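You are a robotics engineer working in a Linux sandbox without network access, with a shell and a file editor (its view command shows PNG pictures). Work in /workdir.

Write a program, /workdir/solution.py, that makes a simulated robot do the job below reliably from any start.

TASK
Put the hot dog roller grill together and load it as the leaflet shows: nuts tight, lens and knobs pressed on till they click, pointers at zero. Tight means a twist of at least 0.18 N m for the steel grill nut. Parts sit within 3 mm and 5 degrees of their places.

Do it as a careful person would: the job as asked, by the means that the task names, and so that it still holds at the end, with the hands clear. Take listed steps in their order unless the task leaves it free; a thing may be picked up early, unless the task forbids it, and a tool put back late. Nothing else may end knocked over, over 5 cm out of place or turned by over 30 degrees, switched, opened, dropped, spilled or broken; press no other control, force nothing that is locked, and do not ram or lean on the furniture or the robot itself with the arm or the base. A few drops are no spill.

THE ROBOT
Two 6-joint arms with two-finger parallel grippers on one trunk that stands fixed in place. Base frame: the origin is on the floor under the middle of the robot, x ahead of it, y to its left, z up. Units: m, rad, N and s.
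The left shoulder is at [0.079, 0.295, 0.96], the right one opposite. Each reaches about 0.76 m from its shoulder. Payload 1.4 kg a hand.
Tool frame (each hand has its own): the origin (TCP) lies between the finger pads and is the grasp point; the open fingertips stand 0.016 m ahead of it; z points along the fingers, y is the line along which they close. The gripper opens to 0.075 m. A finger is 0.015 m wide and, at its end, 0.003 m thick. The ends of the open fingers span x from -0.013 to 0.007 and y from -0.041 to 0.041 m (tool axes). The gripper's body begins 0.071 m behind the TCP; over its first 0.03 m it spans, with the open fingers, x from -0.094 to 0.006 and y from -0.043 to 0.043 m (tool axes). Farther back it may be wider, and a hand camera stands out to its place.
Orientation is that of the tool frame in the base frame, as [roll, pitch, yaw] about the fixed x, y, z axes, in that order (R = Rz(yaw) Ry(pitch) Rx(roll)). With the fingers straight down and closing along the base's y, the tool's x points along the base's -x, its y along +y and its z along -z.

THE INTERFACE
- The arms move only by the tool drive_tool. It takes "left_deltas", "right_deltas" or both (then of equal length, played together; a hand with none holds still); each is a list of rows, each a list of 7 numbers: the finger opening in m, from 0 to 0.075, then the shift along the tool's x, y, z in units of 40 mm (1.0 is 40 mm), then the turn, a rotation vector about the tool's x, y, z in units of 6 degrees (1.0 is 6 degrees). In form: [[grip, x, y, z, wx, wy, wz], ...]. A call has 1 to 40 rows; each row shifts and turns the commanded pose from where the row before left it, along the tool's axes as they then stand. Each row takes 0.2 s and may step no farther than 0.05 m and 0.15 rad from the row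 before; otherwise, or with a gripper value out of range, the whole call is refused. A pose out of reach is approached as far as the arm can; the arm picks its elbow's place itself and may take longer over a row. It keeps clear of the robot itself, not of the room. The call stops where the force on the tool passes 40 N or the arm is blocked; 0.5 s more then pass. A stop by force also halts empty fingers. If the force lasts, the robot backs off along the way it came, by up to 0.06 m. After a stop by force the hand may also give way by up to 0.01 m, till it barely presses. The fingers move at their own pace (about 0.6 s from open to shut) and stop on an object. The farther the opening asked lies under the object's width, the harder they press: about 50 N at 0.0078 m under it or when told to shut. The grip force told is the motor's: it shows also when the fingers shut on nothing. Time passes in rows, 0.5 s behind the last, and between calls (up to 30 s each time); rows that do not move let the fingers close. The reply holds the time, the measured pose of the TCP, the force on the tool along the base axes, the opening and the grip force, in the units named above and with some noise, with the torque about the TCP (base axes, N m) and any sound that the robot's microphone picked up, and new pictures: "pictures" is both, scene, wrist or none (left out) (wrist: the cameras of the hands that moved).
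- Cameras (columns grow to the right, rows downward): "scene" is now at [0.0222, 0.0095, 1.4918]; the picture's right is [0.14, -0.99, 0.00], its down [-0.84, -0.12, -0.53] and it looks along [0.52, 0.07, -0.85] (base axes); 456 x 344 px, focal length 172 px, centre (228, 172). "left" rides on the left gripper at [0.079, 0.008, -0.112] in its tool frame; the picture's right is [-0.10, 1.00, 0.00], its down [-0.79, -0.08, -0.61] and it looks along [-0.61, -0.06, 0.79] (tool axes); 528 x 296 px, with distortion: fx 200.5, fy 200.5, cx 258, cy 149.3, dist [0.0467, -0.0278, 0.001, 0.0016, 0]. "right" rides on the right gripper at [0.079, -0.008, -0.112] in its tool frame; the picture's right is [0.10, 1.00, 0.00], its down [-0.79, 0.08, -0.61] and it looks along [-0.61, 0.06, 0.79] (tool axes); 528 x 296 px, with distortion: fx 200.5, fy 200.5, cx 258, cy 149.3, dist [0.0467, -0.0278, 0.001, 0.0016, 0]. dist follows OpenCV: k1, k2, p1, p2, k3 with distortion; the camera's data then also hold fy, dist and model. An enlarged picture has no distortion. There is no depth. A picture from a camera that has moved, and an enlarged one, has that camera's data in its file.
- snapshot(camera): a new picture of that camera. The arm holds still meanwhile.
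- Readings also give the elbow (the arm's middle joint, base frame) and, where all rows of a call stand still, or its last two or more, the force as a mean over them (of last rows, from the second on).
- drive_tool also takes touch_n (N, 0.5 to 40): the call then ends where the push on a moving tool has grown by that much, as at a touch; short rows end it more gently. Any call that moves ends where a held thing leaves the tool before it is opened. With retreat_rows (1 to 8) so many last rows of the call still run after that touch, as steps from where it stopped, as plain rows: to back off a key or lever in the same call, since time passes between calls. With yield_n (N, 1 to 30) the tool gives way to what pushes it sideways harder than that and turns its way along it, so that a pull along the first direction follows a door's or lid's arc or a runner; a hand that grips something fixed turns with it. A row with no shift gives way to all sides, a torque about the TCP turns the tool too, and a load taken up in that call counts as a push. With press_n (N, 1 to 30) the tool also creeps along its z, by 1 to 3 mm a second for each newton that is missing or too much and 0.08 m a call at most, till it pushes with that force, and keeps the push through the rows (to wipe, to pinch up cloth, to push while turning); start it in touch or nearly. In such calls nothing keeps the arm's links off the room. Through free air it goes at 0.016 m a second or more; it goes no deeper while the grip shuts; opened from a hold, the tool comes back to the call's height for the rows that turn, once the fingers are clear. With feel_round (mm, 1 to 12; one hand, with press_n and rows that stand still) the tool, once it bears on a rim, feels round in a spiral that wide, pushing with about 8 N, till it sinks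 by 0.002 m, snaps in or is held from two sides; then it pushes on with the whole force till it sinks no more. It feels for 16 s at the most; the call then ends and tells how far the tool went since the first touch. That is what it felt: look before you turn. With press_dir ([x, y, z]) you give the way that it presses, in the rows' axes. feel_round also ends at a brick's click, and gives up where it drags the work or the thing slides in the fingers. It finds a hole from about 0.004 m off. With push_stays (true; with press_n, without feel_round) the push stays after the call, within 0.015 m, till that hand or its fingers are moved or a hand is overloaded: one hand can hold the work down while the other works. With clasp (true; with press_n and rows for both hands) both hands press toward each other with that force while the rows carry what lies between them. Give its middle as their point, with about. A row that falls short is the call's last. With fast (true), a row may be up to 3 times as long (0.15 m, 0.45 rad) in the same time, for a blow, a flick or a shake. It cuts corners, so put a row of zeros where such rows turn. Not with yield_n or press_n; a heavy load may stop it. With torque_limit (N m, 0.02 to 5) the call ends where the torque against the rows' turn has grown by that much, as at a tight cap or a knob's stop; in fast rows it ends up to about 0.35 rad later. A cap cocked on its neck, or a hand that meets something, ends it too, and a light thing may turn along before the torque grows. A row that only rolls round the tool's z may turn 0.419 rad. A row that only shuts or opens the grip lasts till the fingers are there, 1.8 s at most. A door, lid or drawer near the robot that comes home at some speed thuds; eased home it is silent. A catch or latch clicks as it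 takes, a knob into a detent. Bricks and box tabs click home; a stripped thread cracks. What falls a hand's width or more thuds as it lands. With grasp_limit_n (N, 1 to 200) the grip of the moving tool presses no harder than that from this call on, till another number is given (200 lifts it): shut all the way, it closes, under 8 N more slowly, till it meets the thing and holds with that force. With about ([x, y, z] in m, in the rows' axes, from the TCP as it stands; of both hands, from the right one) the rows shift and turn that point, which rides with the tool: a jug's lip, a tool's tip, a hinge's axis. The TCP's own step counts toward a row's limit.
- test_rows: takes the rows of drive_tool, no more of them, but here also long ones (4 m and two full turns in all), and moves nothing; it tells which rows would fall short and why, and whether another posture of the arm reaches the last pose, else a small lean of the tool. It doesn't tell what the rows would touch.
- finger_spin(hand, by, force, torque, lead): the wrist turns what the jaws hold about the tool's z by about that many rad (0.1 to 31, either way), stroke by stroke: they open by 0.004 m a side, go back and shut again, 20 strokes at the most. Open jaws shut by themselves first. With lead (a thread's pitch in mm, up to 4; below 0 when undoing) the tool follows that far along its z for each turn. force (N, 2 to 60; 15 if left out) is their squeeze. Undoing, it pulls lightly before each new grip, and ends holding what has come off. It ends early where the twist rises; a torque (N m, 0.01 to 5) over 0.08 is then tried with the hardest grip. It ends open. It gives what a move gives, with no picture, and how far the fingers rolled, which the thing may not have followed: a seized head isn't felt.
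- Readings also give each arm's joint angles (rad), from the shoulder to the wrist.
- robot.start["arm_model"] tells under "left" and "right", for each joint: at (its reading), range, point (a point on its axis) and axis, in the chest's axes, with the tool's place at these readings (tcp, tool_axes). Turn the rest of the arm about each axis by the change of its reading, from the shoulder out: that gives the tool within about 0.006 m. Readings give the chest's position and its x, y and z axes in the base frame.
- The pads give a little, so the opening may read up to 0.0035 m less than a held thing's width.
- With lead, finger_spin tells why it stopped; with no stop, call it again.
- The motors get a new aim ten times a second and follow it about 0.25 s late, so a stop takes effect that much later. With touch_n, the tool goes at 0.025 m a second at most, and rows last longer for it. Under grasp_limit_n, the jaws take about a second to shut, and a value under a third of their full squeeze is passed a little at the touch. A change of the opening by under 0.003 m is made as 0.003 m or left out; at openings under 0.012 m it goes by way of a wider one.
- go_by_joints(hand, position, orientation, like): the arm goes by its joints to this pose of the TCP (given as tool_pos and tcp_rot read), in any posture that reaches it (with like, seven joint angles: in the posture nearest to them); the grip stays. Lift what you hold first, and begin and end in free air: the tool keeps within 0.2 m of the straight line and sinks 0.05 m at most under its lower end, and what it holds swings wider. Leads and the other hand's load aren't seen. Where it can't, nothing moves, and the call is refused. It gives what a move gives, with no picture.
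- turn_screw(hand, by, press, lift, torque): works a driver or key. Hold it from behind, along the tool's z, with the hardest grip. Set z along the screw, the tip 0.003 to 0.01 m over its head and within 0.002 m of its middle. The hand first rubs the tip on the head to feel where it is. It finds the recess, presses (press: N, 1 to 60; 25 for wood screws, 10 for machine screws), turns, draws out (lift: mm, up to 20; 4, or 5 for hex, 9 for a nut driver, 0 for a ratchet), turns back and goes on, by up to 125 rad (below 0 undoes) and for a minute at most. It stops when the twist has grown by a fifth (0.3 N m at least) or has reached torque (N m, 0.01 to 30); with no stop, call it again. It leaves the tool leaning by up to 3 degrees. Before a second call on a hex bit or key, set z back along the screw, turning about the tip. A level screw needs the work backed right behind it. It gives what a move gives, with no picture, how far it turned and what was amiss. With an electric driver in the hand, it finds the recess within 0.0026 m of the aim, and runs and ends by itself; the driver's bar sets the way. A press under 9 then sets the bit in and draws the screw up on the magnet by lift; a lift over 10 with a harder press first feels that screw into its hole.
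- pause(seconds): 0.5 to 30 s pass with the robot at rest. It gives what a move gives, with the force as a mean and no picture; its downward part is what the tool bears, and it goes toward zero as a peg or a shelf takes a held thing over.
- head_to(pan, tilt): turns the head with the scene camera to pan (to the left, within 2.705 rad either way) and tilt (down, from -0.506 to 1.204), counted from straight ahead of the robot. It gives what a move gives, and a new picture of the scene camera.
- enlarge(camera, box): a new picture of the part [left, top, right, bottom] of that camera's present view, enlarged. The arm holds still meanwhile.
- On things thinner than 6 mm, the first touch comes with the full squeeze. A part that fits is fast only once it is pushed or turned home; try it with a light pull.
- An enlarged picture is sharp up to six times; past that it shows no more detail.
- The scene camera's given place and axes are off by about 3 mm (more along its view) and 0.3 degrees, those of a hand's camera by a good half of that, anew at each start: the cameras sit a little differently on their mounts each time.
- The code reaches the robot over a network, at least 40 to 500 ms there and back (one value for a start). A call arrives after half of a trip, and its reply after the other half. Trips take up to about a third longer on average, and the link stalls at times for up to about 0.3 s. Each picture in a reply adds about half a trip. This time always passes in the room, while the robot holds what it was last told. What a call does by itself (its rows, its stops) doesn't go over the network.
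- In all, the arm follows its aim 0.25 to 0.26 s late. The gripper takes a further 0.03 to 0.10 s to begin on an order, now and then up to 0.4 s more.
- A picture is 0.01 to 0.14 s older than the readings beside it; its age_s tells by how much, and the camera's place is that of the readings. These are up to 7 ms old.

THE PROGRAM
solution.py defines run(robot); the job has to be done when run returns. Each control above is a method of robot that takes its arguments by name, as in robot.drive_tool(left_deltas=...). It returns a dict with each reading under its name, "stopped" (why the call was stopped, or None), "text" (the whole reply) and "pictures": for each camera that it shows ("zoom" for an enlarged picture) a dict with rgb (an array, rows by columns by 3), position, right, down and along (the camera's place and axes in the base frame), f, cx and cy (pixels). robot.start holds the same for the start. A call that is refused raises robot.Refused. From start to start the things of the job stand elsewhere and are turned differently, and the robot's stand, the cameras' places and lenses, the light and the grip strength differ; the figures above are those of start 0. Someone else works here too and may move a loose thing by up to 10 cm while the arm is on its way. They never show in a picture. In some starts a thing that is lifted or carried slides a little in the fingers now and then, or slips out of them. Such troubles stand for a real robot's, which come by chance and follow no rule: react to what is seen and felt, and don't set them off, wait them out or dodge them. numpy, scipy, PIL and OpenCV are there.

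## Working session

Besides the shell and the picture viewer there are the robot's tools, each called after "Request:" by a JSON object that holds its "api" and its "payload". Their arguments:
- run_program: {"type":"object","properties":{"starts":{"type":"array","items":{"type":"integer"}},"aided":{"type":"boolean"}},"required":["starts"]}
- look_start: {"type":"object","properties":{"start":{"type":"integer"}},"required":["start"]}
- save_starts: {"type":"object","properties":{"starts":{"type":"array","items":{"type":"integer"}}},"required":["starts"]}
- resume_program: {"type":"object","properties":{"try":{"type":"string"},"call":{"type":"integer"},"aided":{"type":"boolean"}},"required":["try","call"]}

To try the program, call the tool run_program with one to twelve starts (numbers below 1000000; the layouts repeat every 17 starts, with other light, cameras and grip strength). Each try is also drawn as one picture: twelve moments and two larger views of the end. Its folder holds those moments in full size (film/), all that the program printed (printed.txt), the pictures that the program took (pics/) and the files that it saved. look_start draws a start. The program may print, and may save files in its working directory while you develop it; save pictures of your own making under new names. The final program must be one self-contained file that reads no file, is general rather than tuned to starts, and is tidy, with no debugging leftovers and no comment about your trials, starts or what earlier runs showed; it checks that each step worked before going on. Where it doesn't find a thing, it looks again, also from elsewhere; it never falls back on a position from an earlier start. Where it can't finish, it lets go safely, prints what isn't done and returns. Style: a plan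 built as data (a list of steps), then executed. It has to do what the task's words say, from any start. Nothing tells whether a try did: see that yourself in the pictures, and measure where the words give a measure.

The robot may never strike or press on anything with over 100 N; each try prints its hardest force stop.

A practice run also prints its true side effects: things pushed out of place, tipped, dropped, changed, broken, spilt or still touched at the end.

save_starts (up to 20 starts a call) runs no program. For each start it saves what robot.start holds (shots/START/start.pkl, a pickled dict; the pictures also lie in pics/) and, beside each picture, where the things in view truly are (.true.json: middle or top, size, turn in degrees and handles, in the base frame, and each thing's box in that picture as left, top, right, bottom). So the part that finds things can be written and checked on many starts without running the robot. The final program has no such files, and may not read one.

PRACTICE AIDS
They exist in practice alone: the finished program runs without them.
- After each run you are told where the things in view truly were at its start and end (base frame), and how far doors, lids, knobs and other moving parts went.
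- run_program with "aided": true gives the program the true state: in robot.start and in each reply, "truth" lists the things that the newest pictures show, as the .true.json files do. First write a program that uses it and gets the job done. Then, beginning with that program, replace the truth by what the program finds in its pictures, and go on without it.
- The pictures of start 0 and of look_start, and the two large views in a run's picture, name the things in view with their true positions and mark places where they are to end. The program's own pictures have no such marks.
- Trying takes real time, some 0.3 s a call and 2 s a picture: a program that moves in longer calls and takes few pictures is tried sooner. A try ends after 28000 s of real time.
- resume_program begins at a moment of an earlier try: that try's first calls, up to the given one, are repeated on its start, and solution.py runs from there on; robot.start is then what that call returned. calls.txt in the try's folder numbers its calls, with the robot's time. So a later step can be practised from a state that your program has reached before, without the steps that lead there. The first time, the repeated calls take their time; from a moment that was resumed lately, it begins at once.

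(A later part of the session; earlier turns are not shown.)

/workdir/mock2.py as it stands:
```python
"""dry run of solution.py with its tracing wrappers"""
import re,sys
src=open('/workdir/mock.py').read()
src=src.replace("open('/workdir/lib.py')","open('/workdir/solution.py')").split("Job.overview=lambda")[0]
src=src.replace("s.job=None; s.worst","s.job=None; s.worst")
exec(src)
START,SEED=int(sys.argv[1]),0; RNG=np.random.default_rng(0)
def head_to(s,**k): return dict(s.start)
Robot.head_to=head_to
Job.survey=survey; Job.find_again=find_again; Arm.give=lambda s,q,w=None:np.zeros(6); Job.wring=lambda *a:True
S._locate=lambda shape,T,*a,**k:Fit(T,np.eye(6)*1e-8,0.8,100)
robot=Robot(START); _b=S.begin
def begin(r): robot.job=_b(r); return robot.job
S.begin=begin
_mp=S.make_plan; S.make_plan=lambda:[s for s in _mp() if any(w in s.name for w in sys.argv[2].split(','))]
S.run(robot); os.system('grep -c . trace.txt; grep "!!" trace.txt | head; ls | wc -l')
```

```bash
cd /workdir; cat src/i_scene.py
```

```text
# ---------------------------------------------------------------- the scene

NEIGHBOURS = neighbours_shape()


@dataclass(eq=False)
class Thing:
    kind: Kind
    T: np.ndarray
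    doubt: np.ndarray  # covariance of T
    placed: bool = False
    astray: bool = False  # it lies on the grill, but not as it should
    misses: int = 0  # how often a hand has not found it where it seemed to be

    def opening(self):
        """The opening (mm) at which the fingers come down around it."""
        return self.kind.width + (5 if self.astray else 2 * self.kind.play)


class Scene:
    """Where everything is believed to be."""

    def __init__(self, grill, leaflet):
        self.grill, self.leaflet, self.things, self.mistakes = grill, leaflet, [], []
        self.fixtures = [(LEAFLET, leaflet), (NEIGHBOURS, leaflet)]

    def loose(self, kind):
        """The things of a kind that are still to be placed; one that has gone astray comes before all others."""
        things = [thing for thing in self.things if thing.kind is kind and not thing.placed]
        return [thing for thing in things if thing.astray] or things

    def move_grill(self, T):
        for thing in self.things:
            if thing.placed or thing.astray:
                thing.T = T @ inv(self.grill) @ thing.T
        self.grill = T

    def solids(self, but=()):
        things = [(thing.kind.shape, thing.T) for thing in self.things if thing not in but]
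        return [(GRILL, self.grill), *self.fixtures, *things]

    @contextmanager
    def supposing(self, thing, T, *shapes):
        """For a while, the thing lies at T and further shapes are in the way."""
        before = thing.T, self.fixtures
        thing.T, self.fixtures = T, self.fixtures + [(shape, np.eye(4)) for shape in shapes]
        try:
            yield
        finally:
            thing.T, self.fixtures = before

    def gap(self, points, most, but=()):
        """For each set of points, its least distance from the table and from all that stands on it."""
        flat = points.reshape(-1, 3)
        gaps = np.minimum(flat[:, 2] - TABLE_Z + MM, most)
        for shape, T in self.solids(but):
            corners = apply(T, np.concatenate(shape.corners))
            near = np.flatnonzero(flat[:, 2] < corners[:, 2].max() + most)
            gaps[near] = np.minimum(gaps[near], shape.gap(apply(inv(T), flat[near]), most))
        return gaps.reshape(points.shape[:-1]).min(axis=-1, initial=most)

    def room(self, thing, poses, most):
        """The room beside a thing at each of many poses on the table."""
        return self.gap(apply(shifted(poses, most * EZ), thing.kind.shape.surface()), most, [thing])

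    def clearance(self, arm, q, opening, most=0.008, but=()):
        """The room around the arm and what it holds, at each set of joint readings."""
        elbow, wrist, tool = (arm.base(arm.x) @ T for T in links(arm.side, q + arm.x[arm.JOINTS] + arm.x[arm.PLAY]))
        parts = [(apply(tool, finger_points(opening)), 0), (apply(tool, body_points(opening)), 0.008),
                 (np.linspace(elbow[:, :3, 3], wrist[:, :3, 3], 6, axis=1), 0.045)]
        if arm.held and arm.held not in but:
            parts.append((apply(tool @ arm.in_hand(), arm.held.kind.shape.surface()), 0))
        return np.min([self.gap(points, most + bulk, [arm.held, *but]) - bulk for points, bulk in parts], axis=0)

    def spots(self, but=()):
        """Points on the table, 3 mm apart, where nothing known stands."""
        x, y = np.arange(-0.338, 0.19, 0.003), np.arange(-0.53, 0.53, 0.003)
        spots = apply(self.leaflet, np.c_[tuple(grid(x, y, [0]))])
        for shape, T in self.solids()[:2]:
            spots = spots[shape.gap(apply(inv(T), spots + 0.02 * EZ), 0.01) > 0.005]
        for T in self.mistakes:
            spots = spots[norm((spots - T[:3, 3])[:, :2]) > 0.008]
        for thing in self.things:
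            spots = spots if thing in but else spots[~covered(thing.kind, thing.T, spots)]
        return spots

    def places(self, thing, near):
        """Poses on the table, around a point, at which a thing would lie clear of all else."""
        x, y, yaw = grid(*[np.arange(-0.18, 0.181, 0.015)] * 2, np.arange(0, thing.kind.period or 1, 15) * DEG)
        places = at(x + near[0], y + near[1], TABLE_Z + thing.kind.lying()) @ turn(EZ, yaw)
        places = places[(inv(self.leaflet) @ places)[:, 0, 3] > thing.kind.face[0] * MM - 0.34]
        corners = apply(shifted(places, 0.008 * EZ), np.concatenate(thing.kind.shape.corners)[:8])
        places = places[self.gap(corners, 0.008, [thing]) > 0.006]
        return places[self.room(thing, places, 0.008) > 0.006]


# ---------------------------------------------------------------- planning

def route(scene, arm, goal):
    """A way in joint space to the goal that draws the arm up and in as far as it needs to stay clear."""
    ends = np.array([arm.q, goal])
    drawn_in = (READY - ends) * (0, 1, 1, 1, 1, 0)
    best = None
    for shares in itertools.product((0, 0.2, 0.45, 0.8), repeat=2):
        if best and sum(shares) > best[0]:
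            continue
        path = np.array([ends[0], *(ends + drawn_in * np.array(shares)[:, None]), ends[1]])
        q = np.concatenate([np.linspace(a, b, n, endpoint=False) for a, b, n in zip(path, path[1:], (4, 22, 4))])
        tools = forward(arm.side, np.r_[ends, q])[:, :3, 3]
        wanted = np.minimum(0.035, 0.004 + 0.3 * norm(tools[2:, None] - tools[:2]).min(axis=1))
        short = (wanted - scene.clearance(arm, q, max(arm.opening, arm.width), 0.035)).clip(0)
        cost = sum(shares) + ((short / 0.005) ** 2).sum()
        if not best or cost < best[0]:
            best = cost, path[1:]
    return best[1]


def rate_tools(scene, arm, tools, opening, lift, but=(), least=3, brushing=np.inf):
    """The cost of bringing the open hand down to each of many poses; infinite out of reach.

    The arm has to have least mm of its range left; brushing is the cost of a finger's touching something.
    """
    flat = tools.reshape(-1, 4, 4)
    q, room = arm.solve(flat)
    room = np.minimum(room, arm.solve(shifted(flat, lift * MM * EZ))[1] + 0.003) / MM
    costs = np.full(len(flat), np.inf)
    rows = np.flatnonzero(room > least)
    for part in np.array_split(rows, len(rows) // 300 + 1) if len(rows) else ():
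        clear = scene.clearance(arm, q[part], opening * MM, but=but) / MM
        costs[part] = 0.1 * (6 - clear).clip(0) ** 2 + np.where(clear > 0.3, 0, brushing) + 25 / room[part]
    return costs.reshape(tools.shape[:-2])


def lean(tools):
    """How far (degrees) the line between the fingers is from level."""
    return np.abs(np.arcsin(tools[..., 2, 1].clip(-1, 1))) / DEG


def cheapest(tools, costs):
    """For each hold (the last axis of costs), its best pose of the tool and the cost of that."""
    tools, costs = tools.reshape(-1, *tools.shape[-3:]), costs.reshape(-1, costs.shape[-1])
    best = costs.argmin(axis=0), np.arange(costs.shape[1])
    return tools[best], costs[best]


def rate_drops(scene, arm, thing, home, holds, **limits):
    """For each hold, the best pose of the tool with the thing at home, and its cost."""
    kind, held = thing.kind, arm.held
    tools = home @ kind.twins[:, None] @ holds
    with scene.supposing(thing, home):
        arm.held = None
        costs = rate_tools(scene, arm, tools, kind.width + 5, kind.entry + 8, **limits)
        arm.held = held
    return cheapest(tools, costs + (lean(tools) / 25) ** 2)


def rate_picks(scene, arm, thing, holds):
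    """For each hold, the best pose of the tool on the thing where it lies, and its cost."""
    kind = thing.kind
    pads = pose(p=apply(holds, [(0, 0, 0.01)])[:, 0])
    gripped = thing.T @ kind.twins[:, None, None] @ pads @ kind.twists[:, None] @ inv(pads)
    tools = gripped @ holds
    costs = rate_tools(scene, arm, tools, thing.opening(), 20) + (lean(tools) / 20) ** 2
    costs += (norm(offset(np.eye(4), kind.twists))[:, None] / (15 * DEG)) ** 2
    twisted = np.isfinite(costs) & (norm(offset(np.eye(4), kind.twists)) > DEG)[:, None]
    costs[twisted] += np.where(scene.room(thing, gripped[twisted], 5 * MM) > 0, 0, np.inf)
    return cheapest(tools, costs)


def short_of_middle(holds):
    """How far each hold lies from the middle of the thing, toward the side from which the hand comes."""
    return np.einsum("ij,ij->i", holds[:, :3, 3], unit(holds[:, :3, 0] * (1, 1, 0)))


def rate_holds(holds):
    """Holds near the middle of a thing and from above are the surer ones."""
    return (short_of_middle(holds) / 0.04) ** 2 + (np.arccos(-holds[:, 2, 2]) / (35 * DEG)) ** 2


@dataclass
class Choice:
    """The holds among which an arm may choose, and what each costs."""
    arm: Arm
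    holds: np.ndarray
    costs: np.ndarray

    def best(self, count, outer=False):
        """The cheapest holds; with outer, those that leave room for a second hand come first."""
        order = np.argsort(self.costs - 100 * outer * short_of_middle(self.holds))
        order = order[:min(count, np.isfinite(self.costs).sum())]
        return Choice(self.arm, self.holds[order], self.costs[order])

    def reach(self, kind, poses):
        """For each pose of a thing, the room that is left in the arm's range at the easiest of the holds."""
        return np.array([self.arm.solve(T @ kind.twins[:, None] @ self.holds)[1].max() for T in poses])


@dataclass
class Grasp:
    arm: Arm
    thing: Thing
    hold: np.ndarray
    tool: np.ndarray
    cost: float


@dataclass
class Relay:
    """One hand takes a thing as it can and brings it to a place, where the next takes it as it should."""
    first: Grasp
    tool: np.ndarray
    second: Choice
    in_air: bool
    cost: float


@dataclass
class Pull:
    """A shut fingertip comes down at the tool pose start and draws a thing along by the shift way, to the pose end."""
    arm: Arm
    thing: Thing
    start: np.ndarray
    way: np.ndarray
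    push: float
    end: np.ndarray
    cost: float


def least(plans):
    """The cheapest of the plans that can be carried out, or None."""
    return min([plan for plan in plans if plan and np.isfinite(plan.cost)], key=lambda plan: plan.cost, default=None)


def final_holds(scene, arm, thing, home):
    """The holds with which an arm can put a thing at home."""
    holds = thing.kind.holds
    return Choice(arm, holds, rate_holds(holds) + rate_drops(scene, arm, thing, home, holds)[1]).best(160)


def plan_grasp(scene, thing, choice):
    if not len(choice.holds):
        return None
    tools, costs = rate_picks(scene, choice.arm, thing, choice.holds)
    i = (costs + choice.costs).argmin()
    return least([Grasp(choice.arm, thing, choice.holds[i], tools[i], costs[i] + choice.costs[i])])


def plan_relay(scene, giver, thing, second, in_air):
    """The best way to set a thing down elsewhere on the table, or to pass it from hand to hand in the air."""
    kind = thing.kind
    if not len(second.holds) or (giver is second.arm if in_air else kind.stand):
        return None
    first = Choice(giver, kind.holds, rate_picks(scene, giver, thing, kind.holds)[1] + rate_holds(kind.holds))
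    first, taker = first.best(12 if in_air else 40, in_air), second.best(20, in_air)
    if not len(first.holds):
        return None
    x, y, yaw = grid((0.34, 0.4), (-0.06, 0, 0.06), (-20, 0, 20))
    places = at(x, y, TABLE_Z + 0.18) @ turn(EZ, (90 + yaw) * DEG) if in_air else scene.places(thing, thing.T[:, 3])
    reach = np.minimum(first.reach(kind, places), taker.reach(kind, places))
    order = np.argsort(norm(places[:, :2, 3] - thing.T[:2, 3]) - 15 * np.minimum(reach, 0.03))
    relays = []
    for place in places[order[reach[order] > 0.004][:40]]:
        tools, costs = rate_drops(scene, giver, thing, place, first.holds)
        for i in np.argsort(costs + first.costs)[:4 if in_air else 1]:
            if np.isfinite(costs[i]):
                hand = [arm_shape(giver.side, inverse(giver.side, tools[i])[0], kind.width * MM)] * in_air
                with scene.supposing(thing, place, *hand):
                    grasp = plan_grasp(scene, thing, taker)
                if grasp:
                    grasp, cost = plan_grasp(scene, thing, Choice(giver, first.holds[[i]], first.costs[[i]])), grasp.cost
                    relays.append(Relay(grasp, tools[i], second, in_air, first.costs[i] + costs[i] + cost))
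        if len(relays) > 11:
            break
    return least(relays)


def fingertip_poses(arm, point, tilts, rolls):
    """Poses of the shut hand, tilted away from the shoulder, with its lowest corner on a point; and their costs."""
    side, tilt, roll = grid((-25, 0, 25), tilts, rolls)
    toward = np.arctan2(*(point - shoulder(arm.side))[1::-1])
    tools = turn(EZ, toward + side * DEG) @ FINGERS_DOWN @ turn(EY, -tilt * DEG) @ turn(EZ, roll * DEG)
    corners = apply(tools, finger_points(0)[:20])
    lowest = corners[np.arange(len(tools)), corners[..., 2].argmin(axis=1)]
    return shifted(tools, point - lowest), (tilt / 45) ** 4 + (side / 40) ** 2


def drawn(T, catch, way, radius):
    """The poses that a thing passes as it slides on the table, caught at a point of its own and drawn along way."""
    poses, step = [T], way / 8
    for _ in range(8):
        r = T[:3, :3] @ catch
        shift = (radius ** 2 * step + (r @ step) * r) / (radius ** 2 + r @ r)
        T = nudged(T, np.r_[shift, np.cross(r, shift) / radius ** 2])
        poses.append(T)
    return np.array(poses)


def ways_to_draw(arm, thing):
    """Where a fingertip comes down, its way, how hard it presses on top (0 at an edge) and the poses that result."""
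    kind, radius = thing.kind, 0.62 * np.hypot(*thing.kind.face[:2]) * MM
    for (*catch, x, y), slant, far in itertools.product(kind.catches, (-15, 0, 15), (0.02, 0.035, 0.05, 0.07, 0.1)):
        point, inward = apply(thing.T, catch), thing.T[:3, :3] @ (x, y, 0)
        way = far * apply(turn(EZ, slant * DEG), inward if x or y else unit((shoulder(arm.side) - point) * (1, 1, 0)))
        poses = drawn(thing.T, np.multiply(catch, (1, 1, 0)), way, radius)
        if not (x or y):
            yield point, way, 4, poses
        elif poses[-1, :3, :3] @ (x, y, 0) @ way > np.cos(30 * DEG) * far:
            yield point - 0.01 * unit(way), way + 0.008 * unit(way), 0, poses


def plan_pull(scene, arm, thing, final):
    """The pull after which a thing is best to take, or else the one that brings it nearest."""
    kind, options, pulls = thing.kind, [], []
    anyhow = Choice(arm, kind.holds, rate_holds(kind.holds) + 10)
    tilted = Choice(arm, kind.holds, np.abs(np.arccos(-kind.holds[:, 2, 2]) - 35 * DEG)).best(30)
    for point, way, push, poses in ways_to_draw(arm, thing):
        reach = [min(choice.reach(kind, poses[-1:])[0], 0.025) for choice in (final, tilted) if len(choice.holds)]
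        options.append((10 * norm(way) + 3 * push - np.mean(reach) * 150, point, way, push, poses))
    for cost, point, way, push, poses in sorted(options, key=lambda option: option[0]):
        room = scene.room(thing, poses[1:], 5 * MM).min()
        if room < min(MM, scene.room(thing, poses[:1], 5 * MM)[0]):
            continue
        tools, costs = fingertip_poses(arm, point, np.arange(20, 66, 5), (-90, -60, 0, 60, 90))
        for shift in (0 * way, way):
            costs = costs + rate_tools(scene, arm, shifted(tools, shift), 0, 15, [thing], 1.5) / 4
        if np.isfinite(costs.min()):
            with scene.supposing(thing, poses[-1]):
                grasp = plan_grasp(scene, thing, final) or plan_grasp(scene, thing, anyhow)
            cost += costs.min() - room / (3 * MM) + (grasp.cost if grasp else 40) / 2
            pulls.append(Pull(arm, thing, tools[costs.argmin()], way, push, poses[-1], cost))
        if len(pulls) == 16:
            break
    return least(pulls)


def plan_fetch(scene, arms, things, home, lenience):
    """The next thing to do to get one of the things into a hand that can put it at home."""
    finals = [final_holds(scene, arm, things[0], home) for arm in arms]
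    allowed = min(final.costs.min(initial=np.inf) for final in finals) + lenience
    grasp = least(plan_grasp(scene, thing, final) for thing in things for final in finals)
    if grasp and grasp.cost < allowed + 8:
        return grasp
    if things[0].astray:
        return grasp
    ways = list(itertools.product(things, arms, finals))
    relay = least(plan_relay(scene, arm, thing, final, False) for thing, arm, final in ways)
    if not relay and not grasp:
        relay = least(plan_relay(scene, arm, thing, final, True) for thing, arm, final in ways)
    if relay and relay.cost < allowed + 20:
        return relay
    return least(plan_pull(scene, arm, thing, final) for thing, arm, final in ways if arm is final.arm) or grasp or relay


def plan_press(scene, arm, thing, top):
    """The pose at which an arm's shut fingertips best press on the top of a thing."""
    tools, costs = fingertip_poses(arm, top, (15, 20, 25), [0])
    costs = costs * 10 + rate_tools(scene, arm, tools, 0, 20, [thing]) + 3 * (not arm.calibrated)
    return Grasp(arm, thing, None, tools[costs.argmin()], costs.min() + norm(arm.tool()[:3, 3] - top))


def plan_strokes(scene, arm, nut):
    """The longest clockwise stroke about a nut's axis that the hand can make, as poses of the tool."""
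    tilt, yaw = np.arange(10, 41, 5), np.arange(56, -57, -8)
    toward = np.arctan2(*(nut.T[:3, 3] - shoulder(arm.side))[1::-1]) / DEG
    tools = at(*nut.T[:3, 3]) @ pinch((0, 0, 12), toward + yaw, tilt[:, None], 5)
    able = np.isfinite(rate_tools(scene, arm, tools, 50, 10, [nut], 9))
    runs = [list(run) for row in zip(tools, able) for ok, run in itertools.groupby(zip(*row), lambda p: p[1]) if ok]
    return np.array([tool for tool, _ in max(runs, key=len, default=[])])
```

```bash
cd /workdir; sed -n 1,270p src/j_job.py
```

```text
# ---------------------------------------------------------------- looking for things with the head

class Lookout:
    """Builds the scene from the head's pictures, and keeps it up to date."""

    def __init__(self, robot):
        self.robot, self.head, self.scene = robot, Head(robot), None
        self.arms = [Arm(robot, side) for side in SIDES]

    def travel(self, arm, q):
        """Swing an arm to the given joint angles, with the other one out of its way."""
        for other in self.arms:
            if other is not arm and not other.held and min(norm(other.q - PARKED), norm(other.q - RAISED)) > 0.2:
                other.swing(route(self.scene, other, PARKED), 0.035)
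        arm.swing(route(self.scene, arm, q), 0.025 if arm.held else 0.035)

    def bulk(self):
        """The parts of the robot, as screens for the head's views."""
        return [(shape, np.eye(4), 0.008) for shape in (CHEST, *[arm.shape() for arm in self.arms])]

    def head_screens(self):
        placed = [(thing.kind.shape, thing.T) for thing in self.scene.things if thing.placed]
        return [(shape, T, 0.002) for shape, T in self.scene.solids()[:2] + placed] + self.bulk()

    def clear_view(self, points):
        """Take the arms out of the head's way."""
        for arm in self.arms:
            postures = arm.q, PARKED, RAISED
            hidden = [arm_shape(arm.side, q).hides(self.head.wide.camera[:3, 3], points, 0.01).mean() for q in postures]
            best = np.argmin(np.add(hidden, (0, 0.01, 0.02)))
            if best:
                self.travel(arm, postures[best])

    def panorama(self):
        self.clear_view(self.scene.spots()[::37])
        return stitch(self.head.tiles(self.scene.leaflet), self.scene.leaflet, (-0.42, 0.24), (-0.6, 0.6))

    def survey(self):
        """Find the grill and all the parts."""
        for arm in self.arms:
            arm.swing([PARKED], 0.035)
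        grill = self.head.find_grill()
        self.scene = Scene(grill, self.head.find_leaflet(grill))
        view, screens = self.panorama(), self.head_screens()
        for kind in KINDS:
            for T in search(kind, view, self.scene.spots(), screens, kind.count):
                self.scene.things.append(Thing(kind, T, resting(kind, T, 2.5, 1.5)))
                self.scene.fixtures += [(kind.stand, level(T, T[2, 3]))] if kind.stand else []

    def sight(self, kind, view, spots, screens):
        """Add to the scene a thing of the kind that a view shows at one of the spots. Returns it, or None."""
        stands = [place for shape, place in self.scene.fixtures if shape is kind.stand]
        for T in search(kind, view, spots, screens, 1, stands):
            thing = Thing(kind, T, resting(kind, T, 3, 2))
            if stands and not any(in_row(T, place) for place in stands):
                ray = T[:3, 3] - view.camera[:3, 3]
                lower = ray * (kind.lying() - kind.rest * MM) / ray[2]
                thing.T = shifted(T, lower)
                thing.doubt[:3, :3] += 0.3 * np.outer(lower, lower)
            self.scene.things.append(thing)
            return thing
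        return None

    def find_again(self, thing):
        """Look for a thing near where it was. If it isn't there, it is lost until a wider search finds it."""
        scene, middle = self.scene, level(thing.T, TABLE_Z)[:3, 3]
        self.clear_view(padded(middle, 0.1))
        scene.things.remove(thing)
        scene.mistakes += [thing.T] * (thing.misses > 2)
        spots = scene.spots()
        found = self.sight(thing.kind, self.head.view(padded(middle, 0.2)), spots[norm(spots - middle) < 0.15],
                           self.head_screens())
        if found and norm(offset(thing.T, found.T)[:2]) < 0.008:
            found.misses = thing.misses

    def overview(self):
        """The head's view of the grill, with its camera set right by the grill's edges."""
        grill = self.scene.grill
        view = self.head.view(padded(apply(grill, np.concatenate(GRILL.corners)), 0.01))
        view.screens = self.bulk()
        parts = [(thing.kind.shape, thing.T, MM) for thing in self.scene.things if thing.placed]
        fit = locate(GRILL, grill, spread(2, 0.3), [view], parts, enough=0.45)
        if fit.share < 0.25 and fit.count > 60:
            raise Trouble("the grill isn't where it was")
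        view.camera = grill @ inv(fit.T) @ view.camera
        return view

    def follow_grill(self):
        """Find the grill again, if it has been moved."""
        try:
            self.overview()
        except Trouble:
            grill = self.scene.grill
            self.clear_view(padded(grill[:3, 3], 0.15))
            view = self.head.view(padded(grill[:3, 3], 0.25))
            fit = locate(GRILL, grill, spread((50, 50, 0.5), (0.1, 0.1, 8)), [view], self.bulk(), samples=12000)
            if fit.share > 0.35:
                self.scene.move_grill(level(fit.T, TABLE_Z))


# ---------------------------------------------------------------- handling things

class Hands(Lookout):
    """Takes things up and puts them down, guided by the hands' cameras."""

    def __init__(self, robot):
        super().__init__(robot)
        self.thing = None  # the one that is being fetched or carried

    def travel_to(self, arm, tool):
        self.travel(arm, arm.solve(tool)[0])

    def hover(self, arm, target, tilt, roll, far):
        """Point the open hand at a target from about so far, tilted away from the shoulder and rolled (degrees)."""
        toward = np.arctan2(*(target - shoulder(arm.side))[1::-1])
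        more, back = grid(np.arange(0, 31, 5), np.arange(0, 0.3, 0.03))
        tools = (at(*target) @ turn(EZ, toward) @ FINGERS_DOWN @ turn(EY, -(tilt + more) * DEG)
                 @ turn(EZ, roll * DEG) @ at(z=-far - back))
        q, room = arm.solve(tools)
        able = (room > 0.01) & (self.scene.clearance(arm, q, 0.075, 0.05) > 0.045)
        if able.any():
            arm.opening = 0.075
            self.travel(arm, q[np.where(able, more / 200 + back, np.inf).argmin()])

    # -- looking with the hands

    def screens(self, arm, but=()):
        """All that may hide something from a hand's camera, except for the given things and shapes."""
        near = [(hand_shape(arm.width), arm.tool())] + ([(arm.held.kind.shape, arm.load())] if arm.held else [])
        return ([(shape, T, 2 * MM) for shape, T in near if shape not in but]
                + [(shape, T, 0.5 * MM) for shape, T in self.scene.solids([arm.held, *but]) if shape not in but])

    def see_grill(self, arm, view, **search):
        fit = arm.observe(GRILL, lambda x: self.scene.grill, [view], spread(0.1, 0.03), self.screens(arm, [GRILL]),
                          0.35, **search)
        if not fit:
            self.overview()
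        return fit

    def calibrate(self, arm):
        """Learn where the hand's camera sits, and how the arm's readings differ from its true pose."""
        if arm.calibrated:
            return
        target, fits = apply(self.scene.grill, (-0.02, 0, 0.05)), []
        for stance in ((25, 0, 0.22), (40, 60, 0.15), (25, -60, 0.15)):
            self.hover(arm, target, *stance)
            if not any(fits):
                view = arm.view(apply(arm.tool(), finger_points(arm.width)[:70]), 2)
                arm.observe(finger_outlines(arm.width), arm.tool, [view], spread(0.3, 0.2))
                self.see_grill(arm, arm.view(padded(target, 0.25)), samples=5000)
            fits.append(self.see_grill(arm, arm.view(apply(self.scene.grill, np.concatenate(GRILL.corners)))))
        if not any(fits):
            raise Trouble(f"the {arm.side} hand's camera doesn't make out the grill")
        arm.calibrated = True

    def see_thing(self, arm, thing):
        kind = thing.kind
        view = arm.view(padded(apply(thing.T, kind.shape.surface()), 0.012))
        fit = arm.observe(kind.shape, lambda x: thing.T, [view], thing.doubt, self.screens(arm, [thing]), 0.3)
        if not fit:
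            thing.misses += 1
            raise Trouble(f"the {kind.name} isn't where it was")
        thing.T = fit.T

    def see_held(self, arm, view=None):
        """Look how the load sits in the fingers, where it may have slid."""
        kind = arm.held.kind
        view = view or arm.view(padded(apply(arm.load(), kind.shape.surface()), 0.008))
        screens = [screen for screen in self.screens(arm) if screen[0] is not kind.shape]
        for slide in (1, 2.5):
            arm.P[arm.GRIP, arm.GRIP] += spread((2, 0, 2), (0, 2.5 if kind.period else 1.5, 0)) * slide ** 2
            if arm.observe(kind.shape, arm.load, [view], spread(0.05, 0.03), screens, 0.28, enough=0.9):
                break

    def see_from_above(self, arm):
        """Let the head tell where the load is along its length, which the hand's camera sees end on."""
        along = np.r_[0.0015 * arm.in_hand()[:3, 0], 0, 0, 0]
        arm.P[arm.GRIP, arm.GRIP] += np.outer(along, along)
        arm.observe(arm.held.kind.shape, arm.load, [self.overview()], spread(0.6, 0.4), riding=False)

    def aim_at(self, arm, goal):
        """Look at the load and at the grill around its goal."""
        view = arm.view(padded(apply(np.array([arm.load(), goal]), arm.held.kind.shape.surface()), 0.025))
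        self.see_held(arm, view)
        self.see_grill(arm, view)

    def find(self, kind):
        """The loose things of a kind. If none is known, the head searches the table, and then the hands do."""
        scene = self.scene
        if not scene.loose(kind):
            self.sight(kind, self.panorama(), scene.spots(), self.head_screens())
        for (y, x), arm in itertools.product(itertools.product((0.12, 0.36), (-0.25, -0.02)), self.arms):
            if not scene.loose(kind):
                target = apply(scene.leaflet, (x, SIDES[arm.side] * y, 0))
                self.calibrate(arm)
                self.hover(arm, target, 15, 0, 0.25)
                view, spots = arm.view(padded(target, 0.18)), scene.spots()
                self.sight(kind, view, spots[view.holds(view.project(spots), 20)], self.screens(arm))
        if not scene.loose(kind):
            raise Trouble(f"no {kind.name} is to be seen")
        return scene.loose(kind)

    # -- getting hold of a thing

    def fetch(self, kind, home):
        """Get a thing of the kind into a hand that can put it at home. Returns that arm."""
        for done in range(10):
            plan = plan_fetch(self.scene, self.arms, self.find(kind), home, 2 * done)
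            if not plan:
                break
            arms = [plan.first.arm, plan.second.arm] if isinstance(plan, Relay) else [plan.arm]
            if all(arm.calibrated for arm in arms):
                {Grasp: self.pick, Relay: self.relay, Pull: self.pull}[type(plan)](plan)
            for arm in arms:
                self.calibrate(arm)
            if arms[-1].held:
                return arms[-1]
        raise Trouble(f"no hand gets hold of the {kind.name}")

    def pull(self, pull):
        arm, thing = pull.arm, pull.thing
        self.thing, on_thing, arm.opening = thing, inv(thing.T) @ pull.start, 0
        self.travel_to(arm, arm.above(pull.start, 0.04))
        self.see_thing(arm, thing)
        start = thing.T @ on_thing
        arm.settle(arm.above(start, 0.016), 2, 3, 2, 3)
        arm.settle(start, 2.5, 2, 3, 2)
        for share in (0.33, 0.67, 1):
            miss = arm.move(shifted(start, share * pull.way), 0.005, push=-pull.push * EZ)
            arm.correct(miss * (1, 1, 1, 0, 0, 0), 0.5)
        arm.move(shifted(start, pull.way), 0.005)
        arm.relax()
        arm.move(shifted(arm.tool(), 0.03 * EZ - 0.004 * unit(pull.way)))
        thing.T = pull.end
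        self.find_again(thing)

    def pick(self, grasp, giver=None):
        arm, thing, kind = grasp.arm, grasp.thing, grasp.thing.kind
        self.thing, on_thing, arm.opening = thing, inv(thing.T) @ grasp.tool, thing.opening() * MM
        self.travel_to(arm, arm.above(grasp.tool, 0.045))
        self.see_thing(arm, thing)
        tool = thing.T @ on_thing
        arm.correct(arm.move(arm.above(tool, 0.02)))
        arm.settle(tool, 1.5, 1.2, 1.0, 4)
        miss = offset(np.eye(4), inv(tool) @ arm.tool()) * (1, 0, 1, 0, 1, 0)
        if norm(miss[:3]) > 0.006:
            raise Trouble(f"the fingers don't get down to the {kind.name}")
        arm.jaws(0, grasp_limit_n=kind.squeeze)
        if not arm.grips(kind):
            thing.misses += 2
            raise Trouble(f"the fingers missed the {kind.name}")
        if giver:
            self.release(giver)
        arm.held, arm.lead = thing, np.zeros(6)
        arm.set_grip(inv(grasp.hold @ nudged(np.eye(4), miss)), spread((1, 0.6, 1), (1.5, 2, 1.5)))
        if giver:
            self.travel(giver, PARKED)
        arm.move(arm.above(arm.tool(), 0.035 + thing.astray * kind.entry * MM / 2), 0.008)
        thing.astray = False
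        self.see_held(arm)

    def relay(self, relay):
        giver, thing = relay.first.arm, relay.first.thing
        self.pick(relay.first)
        if not relay.in_air:
            return self.set_down(giver, relay.tool @ inv(relay.first.hold))
        self.travel_to(giver, relay.tool)
        self.see_held(giver)
        thing.doubt = spread(3, 1.5)
        with self.scene.supposing(thing, giver.load(), giver.shape()):
```

```bash
cd /workdir; sed -n 271,520p src/j_job.py
```

```text
            grasp = plan_grasp(self.scene, thing, relay.second)
            if not grasp:
                raise Trouble(f"the other hand can't take the {thing.kind.name} over")
            self.pick(grasp, giver)

    # -- putting it down

    def goal_for(self, arm, home):
        """Among the load's poses at home that look alike, the best for the arm; None if it reaches none."""
        tool, cost = rate_drops(self.scene, arm, arm.held, home, inv(arm.in_hand())[None], least=1, brushing=20)
        return nearest_twin(arm.held.kind, home, tool[0] @ arm.in_hand()) if np.isfinite(cost[0]) else None

    def set_down(self, arm, place):
        def over(height):
            return arm.above(place @ inv(arm.in_hand()), height * MM)

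        thing = arm.held
        self.travel_to(arm, over(35))
        self.see_held(arm)
        arm.settle(over(24), 1.5, 3, 1.5, 2)
        self.lower(arm, over, 22, 0)
        self.release(arm)
        thing.T = level(thing.T, place[2, 3])
        thing.doubt = resting(thing.kind, thing.T, 3, 2)

    def lay_aside(self, arm, for_good=False):
        """Put the load back where it lay, or else on a free place nearby."""
        thing = arm.held
        places = [thing.T] if thing.T[2, 3] < TABLE_Z + 0.03 else []
        if for_good or not thing.kind.stand:
            free = self.scene.places(thing, arm.load()[:, 3])
            places += list(free[np.argsort(norm(offset(arm.load(), free) * np.repeat((1, 0.05), 3)))[:800:4]])
        for place in places:
            goal = self.goal_for(arm, place)
            if goal is not None:
                return self.set_down(arm, goal)

    def seat(self, arm, home):
        """Bring the load over its home and let it down there."""
        kind, goal = arm.held.kind, self.goal_for(arm, home)
        if goal is None:
            raise Trouble(f"the {kind.name} can't be brought to its place as it is held")

        def over(height):
            return shifted(goal, height * MM * EZ) @ inv(arm.in_hand())

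        self.travel_to(arm, over(kind.entry + 24))
        for _ in range(3):
            self.aim_at(arm, goal)
            arm.correct(arm.move(over(kind.entry + 11)), 0.8)
            arm.settle(over(kind.entry + 5), 1.5, 2.5, 0.8, 3)
            self.aim_at(arm, goal)
            if kind.unguided:
                self.see_from_above(arm)
            arm.settle(over(kind.entry + 3), 0.7, 2.5, 0.5)
            if norm(offset(arm.load(), goal)[:2]) < 2.5 * MM and self.lower(arm, over, kind.entry, kind.proud):
                return
            arm.move(over(kind.entry + 22), 0.008)
        raise Trouble(f"the {kind.name} doesn't go into its place")

    def lower(self, arm, over, height, floor):
        """Let the load down to the floor height in steps, pushing a little where it lags. False if it is blocked."""
        push, moment = 0, arm.moment
        while push < 5 and norm(arm.moment - moment) < 0.35:
            goal = max(height - 7, floor)
            miss = arm.move(over(goal), 0.003, push=-push * EZ)
            height, before = goal - miss[2] / MM, height
            if height < floor + 1.5 and (push > arm.held.kind.weight or arm.held.kind is WIENER):
                return True
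            push += 1.2 * (before - height < 3 or goal == floor)
        return height < floor + 2.5

    def release(self, arm):
        """Open the fingers as far as there is room, and lift the hand off."""
        thing, kind = arm.held, arm.held.kind
        thing.T, arm.held = arm.load(), None
        with suppress(Trouble):
            arm.relax()
        openings = (kind.width + np.linspace(5, 2 * kind.play, 6)) * MM
        rooms = np.array([self.scene.clearance(arm, arm.q[None], opening, 0.003, [thing])[0] for opening in openings])
        arm.jaws(openings[rooms > rooms.max() - 0.5 * MM][-1], grasp_limit_n=200)
        arm.move(arm.above(arm.tool(), 0.035), 0.008)

    def check(self, arm, thing, home):
        """Look with the hand and the head whether a thing sits at home."""
        kind, goal = thing.kind, nearest_twin(thing.kind, home, thing.T)
        view = arm.view(padded(apply(goal, kind.shape.surface()), 0.03))
        self.see_grill(arm, view)
        views, screens = [view, self.overview()], self.screens(arm, [thing])
        doubt = spread(1.5, 1.5) if kind.period else spread((0.4, 0.4, 2), (1, 1, 3))
        fit = locate(kind.shape, goal, doubt, views, screens)
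        miss = offset(goal, fit.T)
        thing.T, thing.doubt = fit.T, doubt
        if fit.share < 0.2 and fit.count > 20:
            raise Trouble(f"the {kind.name} isn't at its place")
        if norm(miss[:3]) > 2.8 * MM or norm(miss[3:]) > 4.5 * DEG:
            raise Trouble(f"the {kind.name} sits {norm(miss[:3]) / MM:.1f} mm and {norm(miss[3:]) / DEG:.1f} degrees off")
        thing.T = goal


# ---------------------------------------------------------------- the steps of the job

class Job(Hands):
    SNAP_PUSHES = 2, 6, 10, 14, 17, 20, 23, 26, 29  # N
    TIGHT = 0.3  # N m over the friction of a free nut; the task asks for 0.18

    def home(self, step):
        return self.scene.grill @ at(*np.multiply(step.place[:3], MM)) @ turn(EZ, step.place[3] * DEG)

    def put(self, step):
        """Put a loose part at the step's place. Returns the part."""
        kind, home = step.kind, self.home(step)
        arm = next((arm for arm in self.arms if arm.held), None) or self.fetch(kind, shifted(home, step.drop * MM * EZ))
        thing = arm.held
        self.seat(arm, shifted(home, step.drop * MM * EZ))
        thing.astray = True
        self.release(arm)
        self.check(arm, thing, shifted(home, kind.proud * MM * EZ))
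        thing.placed, thing.astray = True, False
        return thing

    def tighten(self, step, nut):
        """Screw a nut down, stroke by stroke, until it holds against the twist that makes it tight."""
        nut.T = shifted(self.home(step), MM * EZ)
        arm, tools = max([(arm, plan_strokes(self.scene, arm, nut)) for arm in self.arms], key=lambda p: len(p[1]))
        if len(tools) < 3:
            raise Trouble("no hand can turn the nut")
        self.calibrate(arm)
        arm.opening = 0.05
        self.travel_to(arm, arm.above(tools[0], 0.03))
        self.see_grill(arm, arm.view(padded(nut.T[:3, 3], 0.07)))
        arm.settle(tools[0], 1.5, 2, 1.5, 3)
        free, stiff = [0.05], False
        for _ in range(8 * 45 // (len(tools) - 1)):
            if stiff and self.wring(arm, nut, self.TIGHT + np.median(free)):
                self.lift_off(arm, 0.05)
                return self.check(arm, nut, self.home(step))
            stiff = not stiff and not self.stroke(arm, nut, tools, free)
            reached = norm(offset(tools, arm.tool())[:, 3:]).argmin()
            miss = arm.follow(0.05, tools[reached::-1])
            arm.correct(miss, 0.4)
            if norm(miss[:3]) > 0.005:
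                arm.settle(tools[0], 2, 3, 2, 3)
        raise Trouble("the nut doesn't get tight")

    def stroke(self, arm, nut, tools, free):
        """Give a nut one stroke with a light grip, and note the twist among the free ones. False if it resists."""
        try:
            miss = arm.follow(0, tools[1:], -1.5 * EZ, grasp_limit_n=24, torque_limit=0.15)
        except Trouble:
            return False
        if not arm.grips(NUT):
            raise Trouble("the fingers missed the nut")
        free.append(arm.twist_about(nut.T[:3, 3]))
        return free[-1] < np.median(free) + 0.1 and norm(miss[:2]) < 0.004

    def wring(self, arm, nut, twist):
        """Turn a nut on in small steps with the hardest grip. True once it has held against the twist."""
        arm.jaws(0, grasp_limit_n=200)
        if not arm.grips(NUT):
            raise Trouble("the fingers missed the nut")
        arm.relax()
        start, felt = inv(nut.T) @ arm.tool(), []
        for angle in np.arange(1, 30) * 1.2 * DEG:
            arm.move(nut.T @ turn(EZ, -angle) @ start)
            felt.append(arm.twist_about(nut.T[:3, 3]))
            if min(felt[-2:]) > twist - 0.05 and felt[-1] > twist:
                return True
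            if len(felt) > 6 and max(felt[-4:]) < twist / 2.5:
                break
        return False

    def press(self, step, thing):
        """Press a part onto its post with the shut fingertips until it snaps."""
        home = self.home(step)
        top = apply(home, (0, 0, np.concatenate(thing.kind.shape.corners)[:, 2].max() + thing.kind.proud * MM))
        plan = least(plan_press(self.scene, arm, thing, top) for arm in self.arms)
        if not plan:
            raise Trouble(f"no hand can press the {thing.kind.name} on")
        arm, tool = plan.arm, plan.tool
        self.calibrate(arm)
        arm.opening = 0
        self.travel_to(arm, arm.above(tool, 0.025))
        self.see_grill(arm, arm.view(padded(top, 0.07)))
        arm.settle(arm.above(tool, 0.006), 1, 2.5, 1.5, 4)
        arm.sounds = ""
        for push in self.SNAP_PUSHES:
            miss = arm.move(tool, 0.005, push=-push * EZ)
            if arm.heard_snap() or norm(miss[:2]) > 0.008:
                break
        arm.move(tool, 0.012)
        arm.move(arm.above(tool, 0.035))
        if not arm.heard_snap():
            raise Trouble(f"the {thing.kind.name} hasn't clicked")
        self.check(arm, thing, home)

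    # -- after a mishap

    def lift_off(self, arm, opening):
        """Stop pushing, set the fingers and raise the hand."""
        with suppress(Trouble):
            arm.relax()
        arm.jaws(opening, **{"grasp_limit_n": 200} if opening else {})
        arm.move(arm.above(arm.tool(), 0.035), 0.008)

    def recover(self, keep_hold):
        """Take the hands clear of the work, and look for what is no longer where it was."""
        for arm in self.arms:
            if arm.held:
                with suppress(Trouble):
                    arm.jaws(0)
                if not arm.grips(arm.held.kind):
                    arm.held.T, arm.held = arm.load(), None
            if arm.tool()[2, 3] < TABLE_Z + 0.15:
                around = not arm.held and arm.width > MM
                self.lift_off(arm, max(arm.opening, arm.width + 0.008 * (arm.squeeze > 1)) if around else 0)
        self.follow_grill()
        thing, holding = self.thing, [arm for arm in self.arms if arm.held]
        if holding and not keep_hold:
            self.lay_aside(holding[0])
        elif not holding and thing in self.scene.things and not thing.placed and (thing.misses or not thing.astray):
            self.find_again(thing)

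    def persist(self, action, step, *arguments, tries=6):
        """Try an action until it works."""
        for done in range(tries):
            try:
                return action(step, *arguments)
            except (Trouble, self.robot.Refused) as trouble:
                print(f"{step.name}: {trouble}")
            with suppress(Trouble, self.robot.Refused):
                self.recover(keep_hold=done % 2 == 0)
        raise Trouble("it went wrong too often")

    def withdraw(self):
        """Set down what the hands still hold, and take them clear."""
        for arm in self.arms if self.scene else ():
            with suppress(Trouble, self.robot.Refused):
                if arm.held:
                    self.lay_aside(arm, for_good=True)
                self.travel(arm, PARKED)
```

```bash
cd /workdir; cat exp/rec.py exp/common.py exp/e13.py; cat /tmp/ed.py; cat pm.sh; wc -l mock.py mock2.py
```

```text
import pickle, time, os
np.set_printoptions(precision=2,suppress=True,linewidth=200)
U=np.array([1e3]*3+[57.3]*3)
LOG=[]
def log(*a):
    with open('trace.txt','a') as f: print(*a,file=f)
def F(v,d=1): return '['+' '.join(f'{x:.{d}f}' for x in np.ravel(v))+']'
class Rec:
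    def __init__(s,robot):
        s.r=robot; s.start=robot.start; s.Refused=robot.Refused; s.f=open('log.pkl','wb'); s.n=0; s.dump('start',{},robot.start); s.t=0; s.job=None; s.base=0; LOG.append(s)
    def dump(s,name,k,r):
        d={a:b for a,b in r.items() if a!='pictures'}
        d['pictures']={c:{a:b for a,b in p.items() if a!='rgb'} for c,p in r.get('pictures',{}).items()}
        pickle.dump((s.n,name,k,d),s.f); s.f.flush()
    def __getattr__(s,name):
        if name.startswith('__'): raise AttributeError(name)
        def call(**k):
            r=getattr(s.r,name)(**k); s.n+=1; s.dump(name,k,r); s.t=r.get('t',s.t)
            if r.get('stopped'): log(f'#{s.n} STOPPED',r['stopped'])
            if r.get('heard'): log(f'#{s.n} HEARD',r['heard'])
            return r
        return call
def N(): return f'#{LOG[0].n}'
def overlay(view,shape,T,screens,name):
    im=cv2.resize(view.rgb[:,:,::-1],None,fx=1.5,fy=1.5,interpolation=cv2.INTER_CUBIC)
    P=view.visible(shape,T,screens,5)[0]
    for u,v in (view.project(apply(T,P))+0.5)*1.5-0.5: cv2.circle(im,(int(round(u*4)),int(round(v*4))),3,(0,255,0),-1,cv2.LINE_AA,2)
    cv2.putText(im,name,(3,14),0,.5,(255,255,0),1); cv2.imwrite(f'o_{name.split()[0]}.jpg',im,[cv2.IMWRITE_JPEG_QUALITY,88])
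def shape_name(shape): return 'grill' if shape is GRILL else next((k.name.split()[-1] for k in KINDS if k.shape is shape),'fingers')
_locate=locate
LAST={}
def locate(shape,prior,cov,views,screens=(),**k):
    fit=_locate(shape,prior,cov,views,screens,**k); LAST.update(shape=shape,cov=cov,fit=fit,prior=prior,T=fit.T.copy(),views=[(v,v.camera.copy()) for v in views]); return fit
_observe=Arm.observe
def observe(self,shape,place,views,slack,screens=(),*a,**k):
    tool=self.tool(); t0=time.process_time(); r=_observe(self,shape,place,views,slack,screens,*a,**k); fit=LAST['fit']
    name=f'{LOG[0].n:04d}_{shape_name(shape)}'
    for i,(v,cam) in enumerate(LAST['views']):
        keep=v.camera; v.camera=cam; overlay(v,shape,LAST['T'],screens,name+'b'*i+f' {fit.share:.2f}'); v.camera=keep
    log(N(),'SEE',self.side[0],shape_name(shape),'ok' if r else 'FAIL',f'share {fit.share:.2f} n {fit.count} off',F(offset(LAST['prior'],LAST['T'])*U),'sd',F(np.sqrt(np.diag(fit.covariance))*U,2),'tool',F(offset(tool,self.tool())*U),f'{time.process_time()-t0:.1f}s')
    return r
Arm.observe=observe
_move=Arm.move
def move(self,T,*a,**k):
    way=offset(self.tool(),T); r=_move(self,T,*a,**k)
    log(N(),'  mv',self.side[0],'way',F((way*U)[:3],0),'miss',F(offset(self.tool(),T)*U),'lead',F((self.lead*U)[:3],0),'F',F(self.force),'M',F(self.moment,2),f'w {self.width*1e3:.1f}'+(' push '+F(k['push']) if 'push' in k else ''))
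    return r
Arm.move=move
_swing=Arm.swing
def swing(self,path,*a,**k):
    _swing(self,path,*a,**k); log(N(),' swing',self.side[0],'q',F(self.q/DEG,0),'miss',F(offset(self.reading,self.aim)*U),f't {LOG[0].t:.0f}')
Arm.swing=swing
_jaws=Arm.jaws
def jaws(self,o,**k):
    tool=self.tool(); _jaws(self,o,**k); log(N(),' jaws',self.side[0],f'{o*1e3:.1f} -> {self.width*1e3:.1f} f {self.reply[self.side+"_gripper_force"]:.0f} moved',F(offset(tool,self.tool())*U),'F',F(self.force))
Arm.jaws=jaws
def H(job,x,y,z,yaw=0): return job.scene.grill@at(x*MM,y*MM,z*MM)@turn(EZ,yaw*DEG)
def show(job,T): L=inv(job.scene.grill)@T; return F(L[:3,3]*1e3)+f' yaw {heading(L)/DEG:.1f}'
def say(*a): print(*a); log(N(),'==',*a)
def dump_state(job,name):
    pickle.dump(dict(grill=job.scene.grill,leaflet=job.scene.leaflet,fixtures=[(next((k.name for k in KINDS if k.stand is s),None),T) for s,T in job.scene.fixtures[2:]],things=[(t.kind.name,t.T,t.doubt,t.placed,t.astray) for t in job.scene.things],fix=job.head.fix,
        arms=[dict({k:getattr(a,k) for k in ('x','P','aim','q','lash','lead','opening','grip','calibrated','mount','reading')},held=job.scene.things.index(a.held) if a.held else None) for a in job.arms]),open(name,'wb'))

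def checkpoint(job,name): dump_state(job,f'state_{LOG[0].n+getattr(LOG[0],"base",0)}_{name}.pkl')
def restore(robot,path):
    st=pickle.load(open(path,'rb')); now=robot.start; s0=int(path.split('_start')[1].split('/')[0]); robot.base=int(path.split('state_')[1].split('_')[0])
    first=pickle.load(open(os.path.dirname(path)+'/first.pkl','rb')); robot.start=first; job=Job(robot); robot.start=now
    K={k.name:k for k in KINDS}; sc=job.scene=Scene(st['grill'],st['leaflet']); sc.fixtures+=[(K[n].stand,T) for n,T in st['fixtures']]; sc.things=[Thing(K[n],*r) for n,*r in st['things']]
    job.head.fix=st['fix']; job.head.wide.camera=job.head.wide.camera@st['fix']
    for a,d in zip(job.arms,st['arms']):
        held=d.pop('held'); a.__dict__.update(d); a.held=None if held is None else sc.things[held]
        x,P=a.x.copy(),a.P.copy(); a.note(now); a.x,a.P=x,P
    pickle.dump(first,open('first.pkl','wb')); return job
def begin(robot):
    pickle.dump(robot.start,open('first.pkl','wb')); return Job(robot)
def which(robot):
    import glob
    for f in glob.glob('/workdir/shots/*/start.pkl'):
        s=pickle.load(open(f,'rb'))
        if norm(np.subtract(s['left_tool_pos'],robot.start['left_tool_pos']))+norm(s['pictures']['scene']['position']-np.array(robot.start['pictures']['scene']['position']))<0.0015: return int(f.split('/')[-2])
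def snap(job,arm,name,pts):
    v=arm.view(pts); cv2.imwrite(f'z_{LOG[0].n:04d}_{name}.jpg',v.rgb[:,:,::-1]); return v
def hsnap(job,name,pts):
    v=job.head.view(pts); cv2.imwrite(f'z_{LOG[0].n:04d}_{name}.jpg',v.rgb[:,:,::-1]); return v
def traced(cls,name,before=None,after=None):
    f=getattr(cls,name)
    def g(self,*a,**k):
        if before: log(N(),'>>',name,before(self,*a,**k))
        r=f(self,*a,**k)
        if after: log(N(),'<<',name,after(self,r,*a,**k))
        return r
    setattr(cls,name,g)
def tilt(T): return np.arccos(-T[2,2])/DEG
traced(Job,'pick',lambda j,g,*a:f'{g.thing.kind.name} {g.arm.side} cost {g.cost:.1f} hold {F(g.hold[:3,3]*1e3,0)} tilt {tilt(g.hold):.0f} lean {lean(g.tool):.0f} '+show(j,g.thing.T))
traced(Job,'pull',lambda j,p:f'{p.thing.kind.name} {p.arm.side} cost {p.cost:.1f} tilt {tilt(p.start):.0f} push {p.push} '+show(j,p.thing.T)+' way '+F(p.way*1e3,0)+' to '+show(j,p.end),lambda j,r,p:show(j,p.thing.T))
traced(Job,'relay',lambda j,r:f'{r.first.thing.kind.name} {r.first.arm.side}->{r.second.arm.side} cost {r.cost:.1f} to '+show(j,r.tool@inv(r.first.hold)))
traced(Job,'find_again',lambda j,t:f'{t.kind.name} '+show(j,t.T))
traced(Job,'lower',None,lambda j,r,arm,*a:f'{r} '+show(j,arm.load()))
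traced(Job,'recover',lambda j,**k:k)
_check=Job.check
def check(self,arm,thing,home):
    LAST['fit']=None
    try: return _check(self,arm,thing,home)
    finally:
        fit=LAST['fit']
        if fit is not None and LAST['shape'] is thing.kind.shape:
            sc=self.screens(arm,[thing]); prior,views,cov=LAST['prior'],LAST['views'],LAST['cov']
            for i,(v,cam) in enumerate(views): overlay(v,thing.kind.shape,fit.T,sc,f'{LOG[0].n:04d}_check{i} {fit.share:.2f}')
            log(N(),'<< check',thing.kind.name,f'share {fit.share:.2f} n {fit.count} off',F(offset(prior,fit.T)*U),'sd',F(np.sqrt(np.diag(fit.covariance))*U,2))
            keep=[(v.__dict__.pop('maps'),v.__dict__.update(maps={})) for v,c in views]
            pickle.dump((thing.kind.name,prior,cov,[({k:x for k,x in v.__dict__.items() if k not in('image','screens')},[(sh.__dict__,T,m) for sh,T,m in v.screens]) for v,c in views],self.scene.grill,[(t.kind.name,t.T) for t in self.scene.things if t is not thing],arm.tool(),arm.width),open(f'chk_{LOG[0].n:04d}.pkl','wb'))
Job.check=check
_over=Job.overview
def overview(self):
    try: return _over(self)
    finally: fit=LAST['fit']; log(N(),'OVER',f'share {fit.share:.2f} n {fit.count} off',F(offset(LAST['prior'],fit.T)*U))
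Job.overview=overview
_follow=Arm.follow
def follow(self,o,poses,*a,**k):
    r=_follow(self,o,poses,*a,**k); log(N(),'  fo',self.side[0],len(poses),'miss',F(r*U),'F',F(self.force),'M',F(self.moment,2),f'w {self.width*1e3:.1f} f {self.squeeze:.0f} t {LOG[0].t:.0f}'); return r
Arm.follow=follow
_tw=Arm.twist_about
def tw(self,p): r=_tw(self,p); log(N(),f'  twist {r:.2f} yaw {heading(self.tool())/DEG:.1f}'); return r
Arm.twist_about=tw
traced(Job,'lay_aside',lambda j,*a,**k:'')
traced(Job,'wring',lambda j,*a:'',lambda j,r,*a:r)
traced(Job,'press',lambda j,*a:'')
traced(Job,'sight',None,lambda j,r,k,*a:f'{k.name} '+(show(j,r.T) if r else 'none'))
_print=print
def print(*a,**k):
    if k: return _print(*a,**k)
    _print(N(),*a); log(N(),'!!',*a)
def go(job,steps):
    fails=0
    try:
        for step in steps:
            checkpoint(job,step.name.replace(' ','_')); log(N(),'== STEP',step.name,f't {LOG[0].t:.0f} cpu {time.process_time():.0f}')
            try: carry_out(job,step)
            except Trouble as e:
                print('GAVE UP',step.name,e); fails+=1
                if fails>1 or any(a.held for a in job.arms): break
                for t in job.scene.things:
                    if t.astray: t.astray,t.placed=False,True
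    finally:
        job.withdraw(); checkpoint(job,'end'); hsnap(job,'end',padded(H(job,0,0,60)[:3,3],0.16)); print(f'END t {LOG[0].t:.0f} cpu {time.process_time():.0f}')
def run(robot):
    robot=Rec(robot); job=begin(robot); job.survey(); sc=job.scene
    say([sum(t.kind is k for t in sc.things) for k in KINDS]); go(job,make_plan())
import re
def sub(f,a,b,n=1):
    p='/workdir/src/'+f; s=open(p).read(); assert s.count(a)>=1,(f,a[:60]); assert n==0 or s.count(a)==n,(f,a[:60],s.count(a)); open(p,'w').write(s.replace(a,b))
# parallel mock
export OMP_NUM_THREADS=1 OPENBLAS_NUM_THREADS=1; sh mklib.sh; echo "$@" | tr ' ' '\n' | timeout 560 xargs -P2 -n1 python3 mock.py 2>&1 | sort -n
  68 mock.py
  16 mock2.py
  84 total
```

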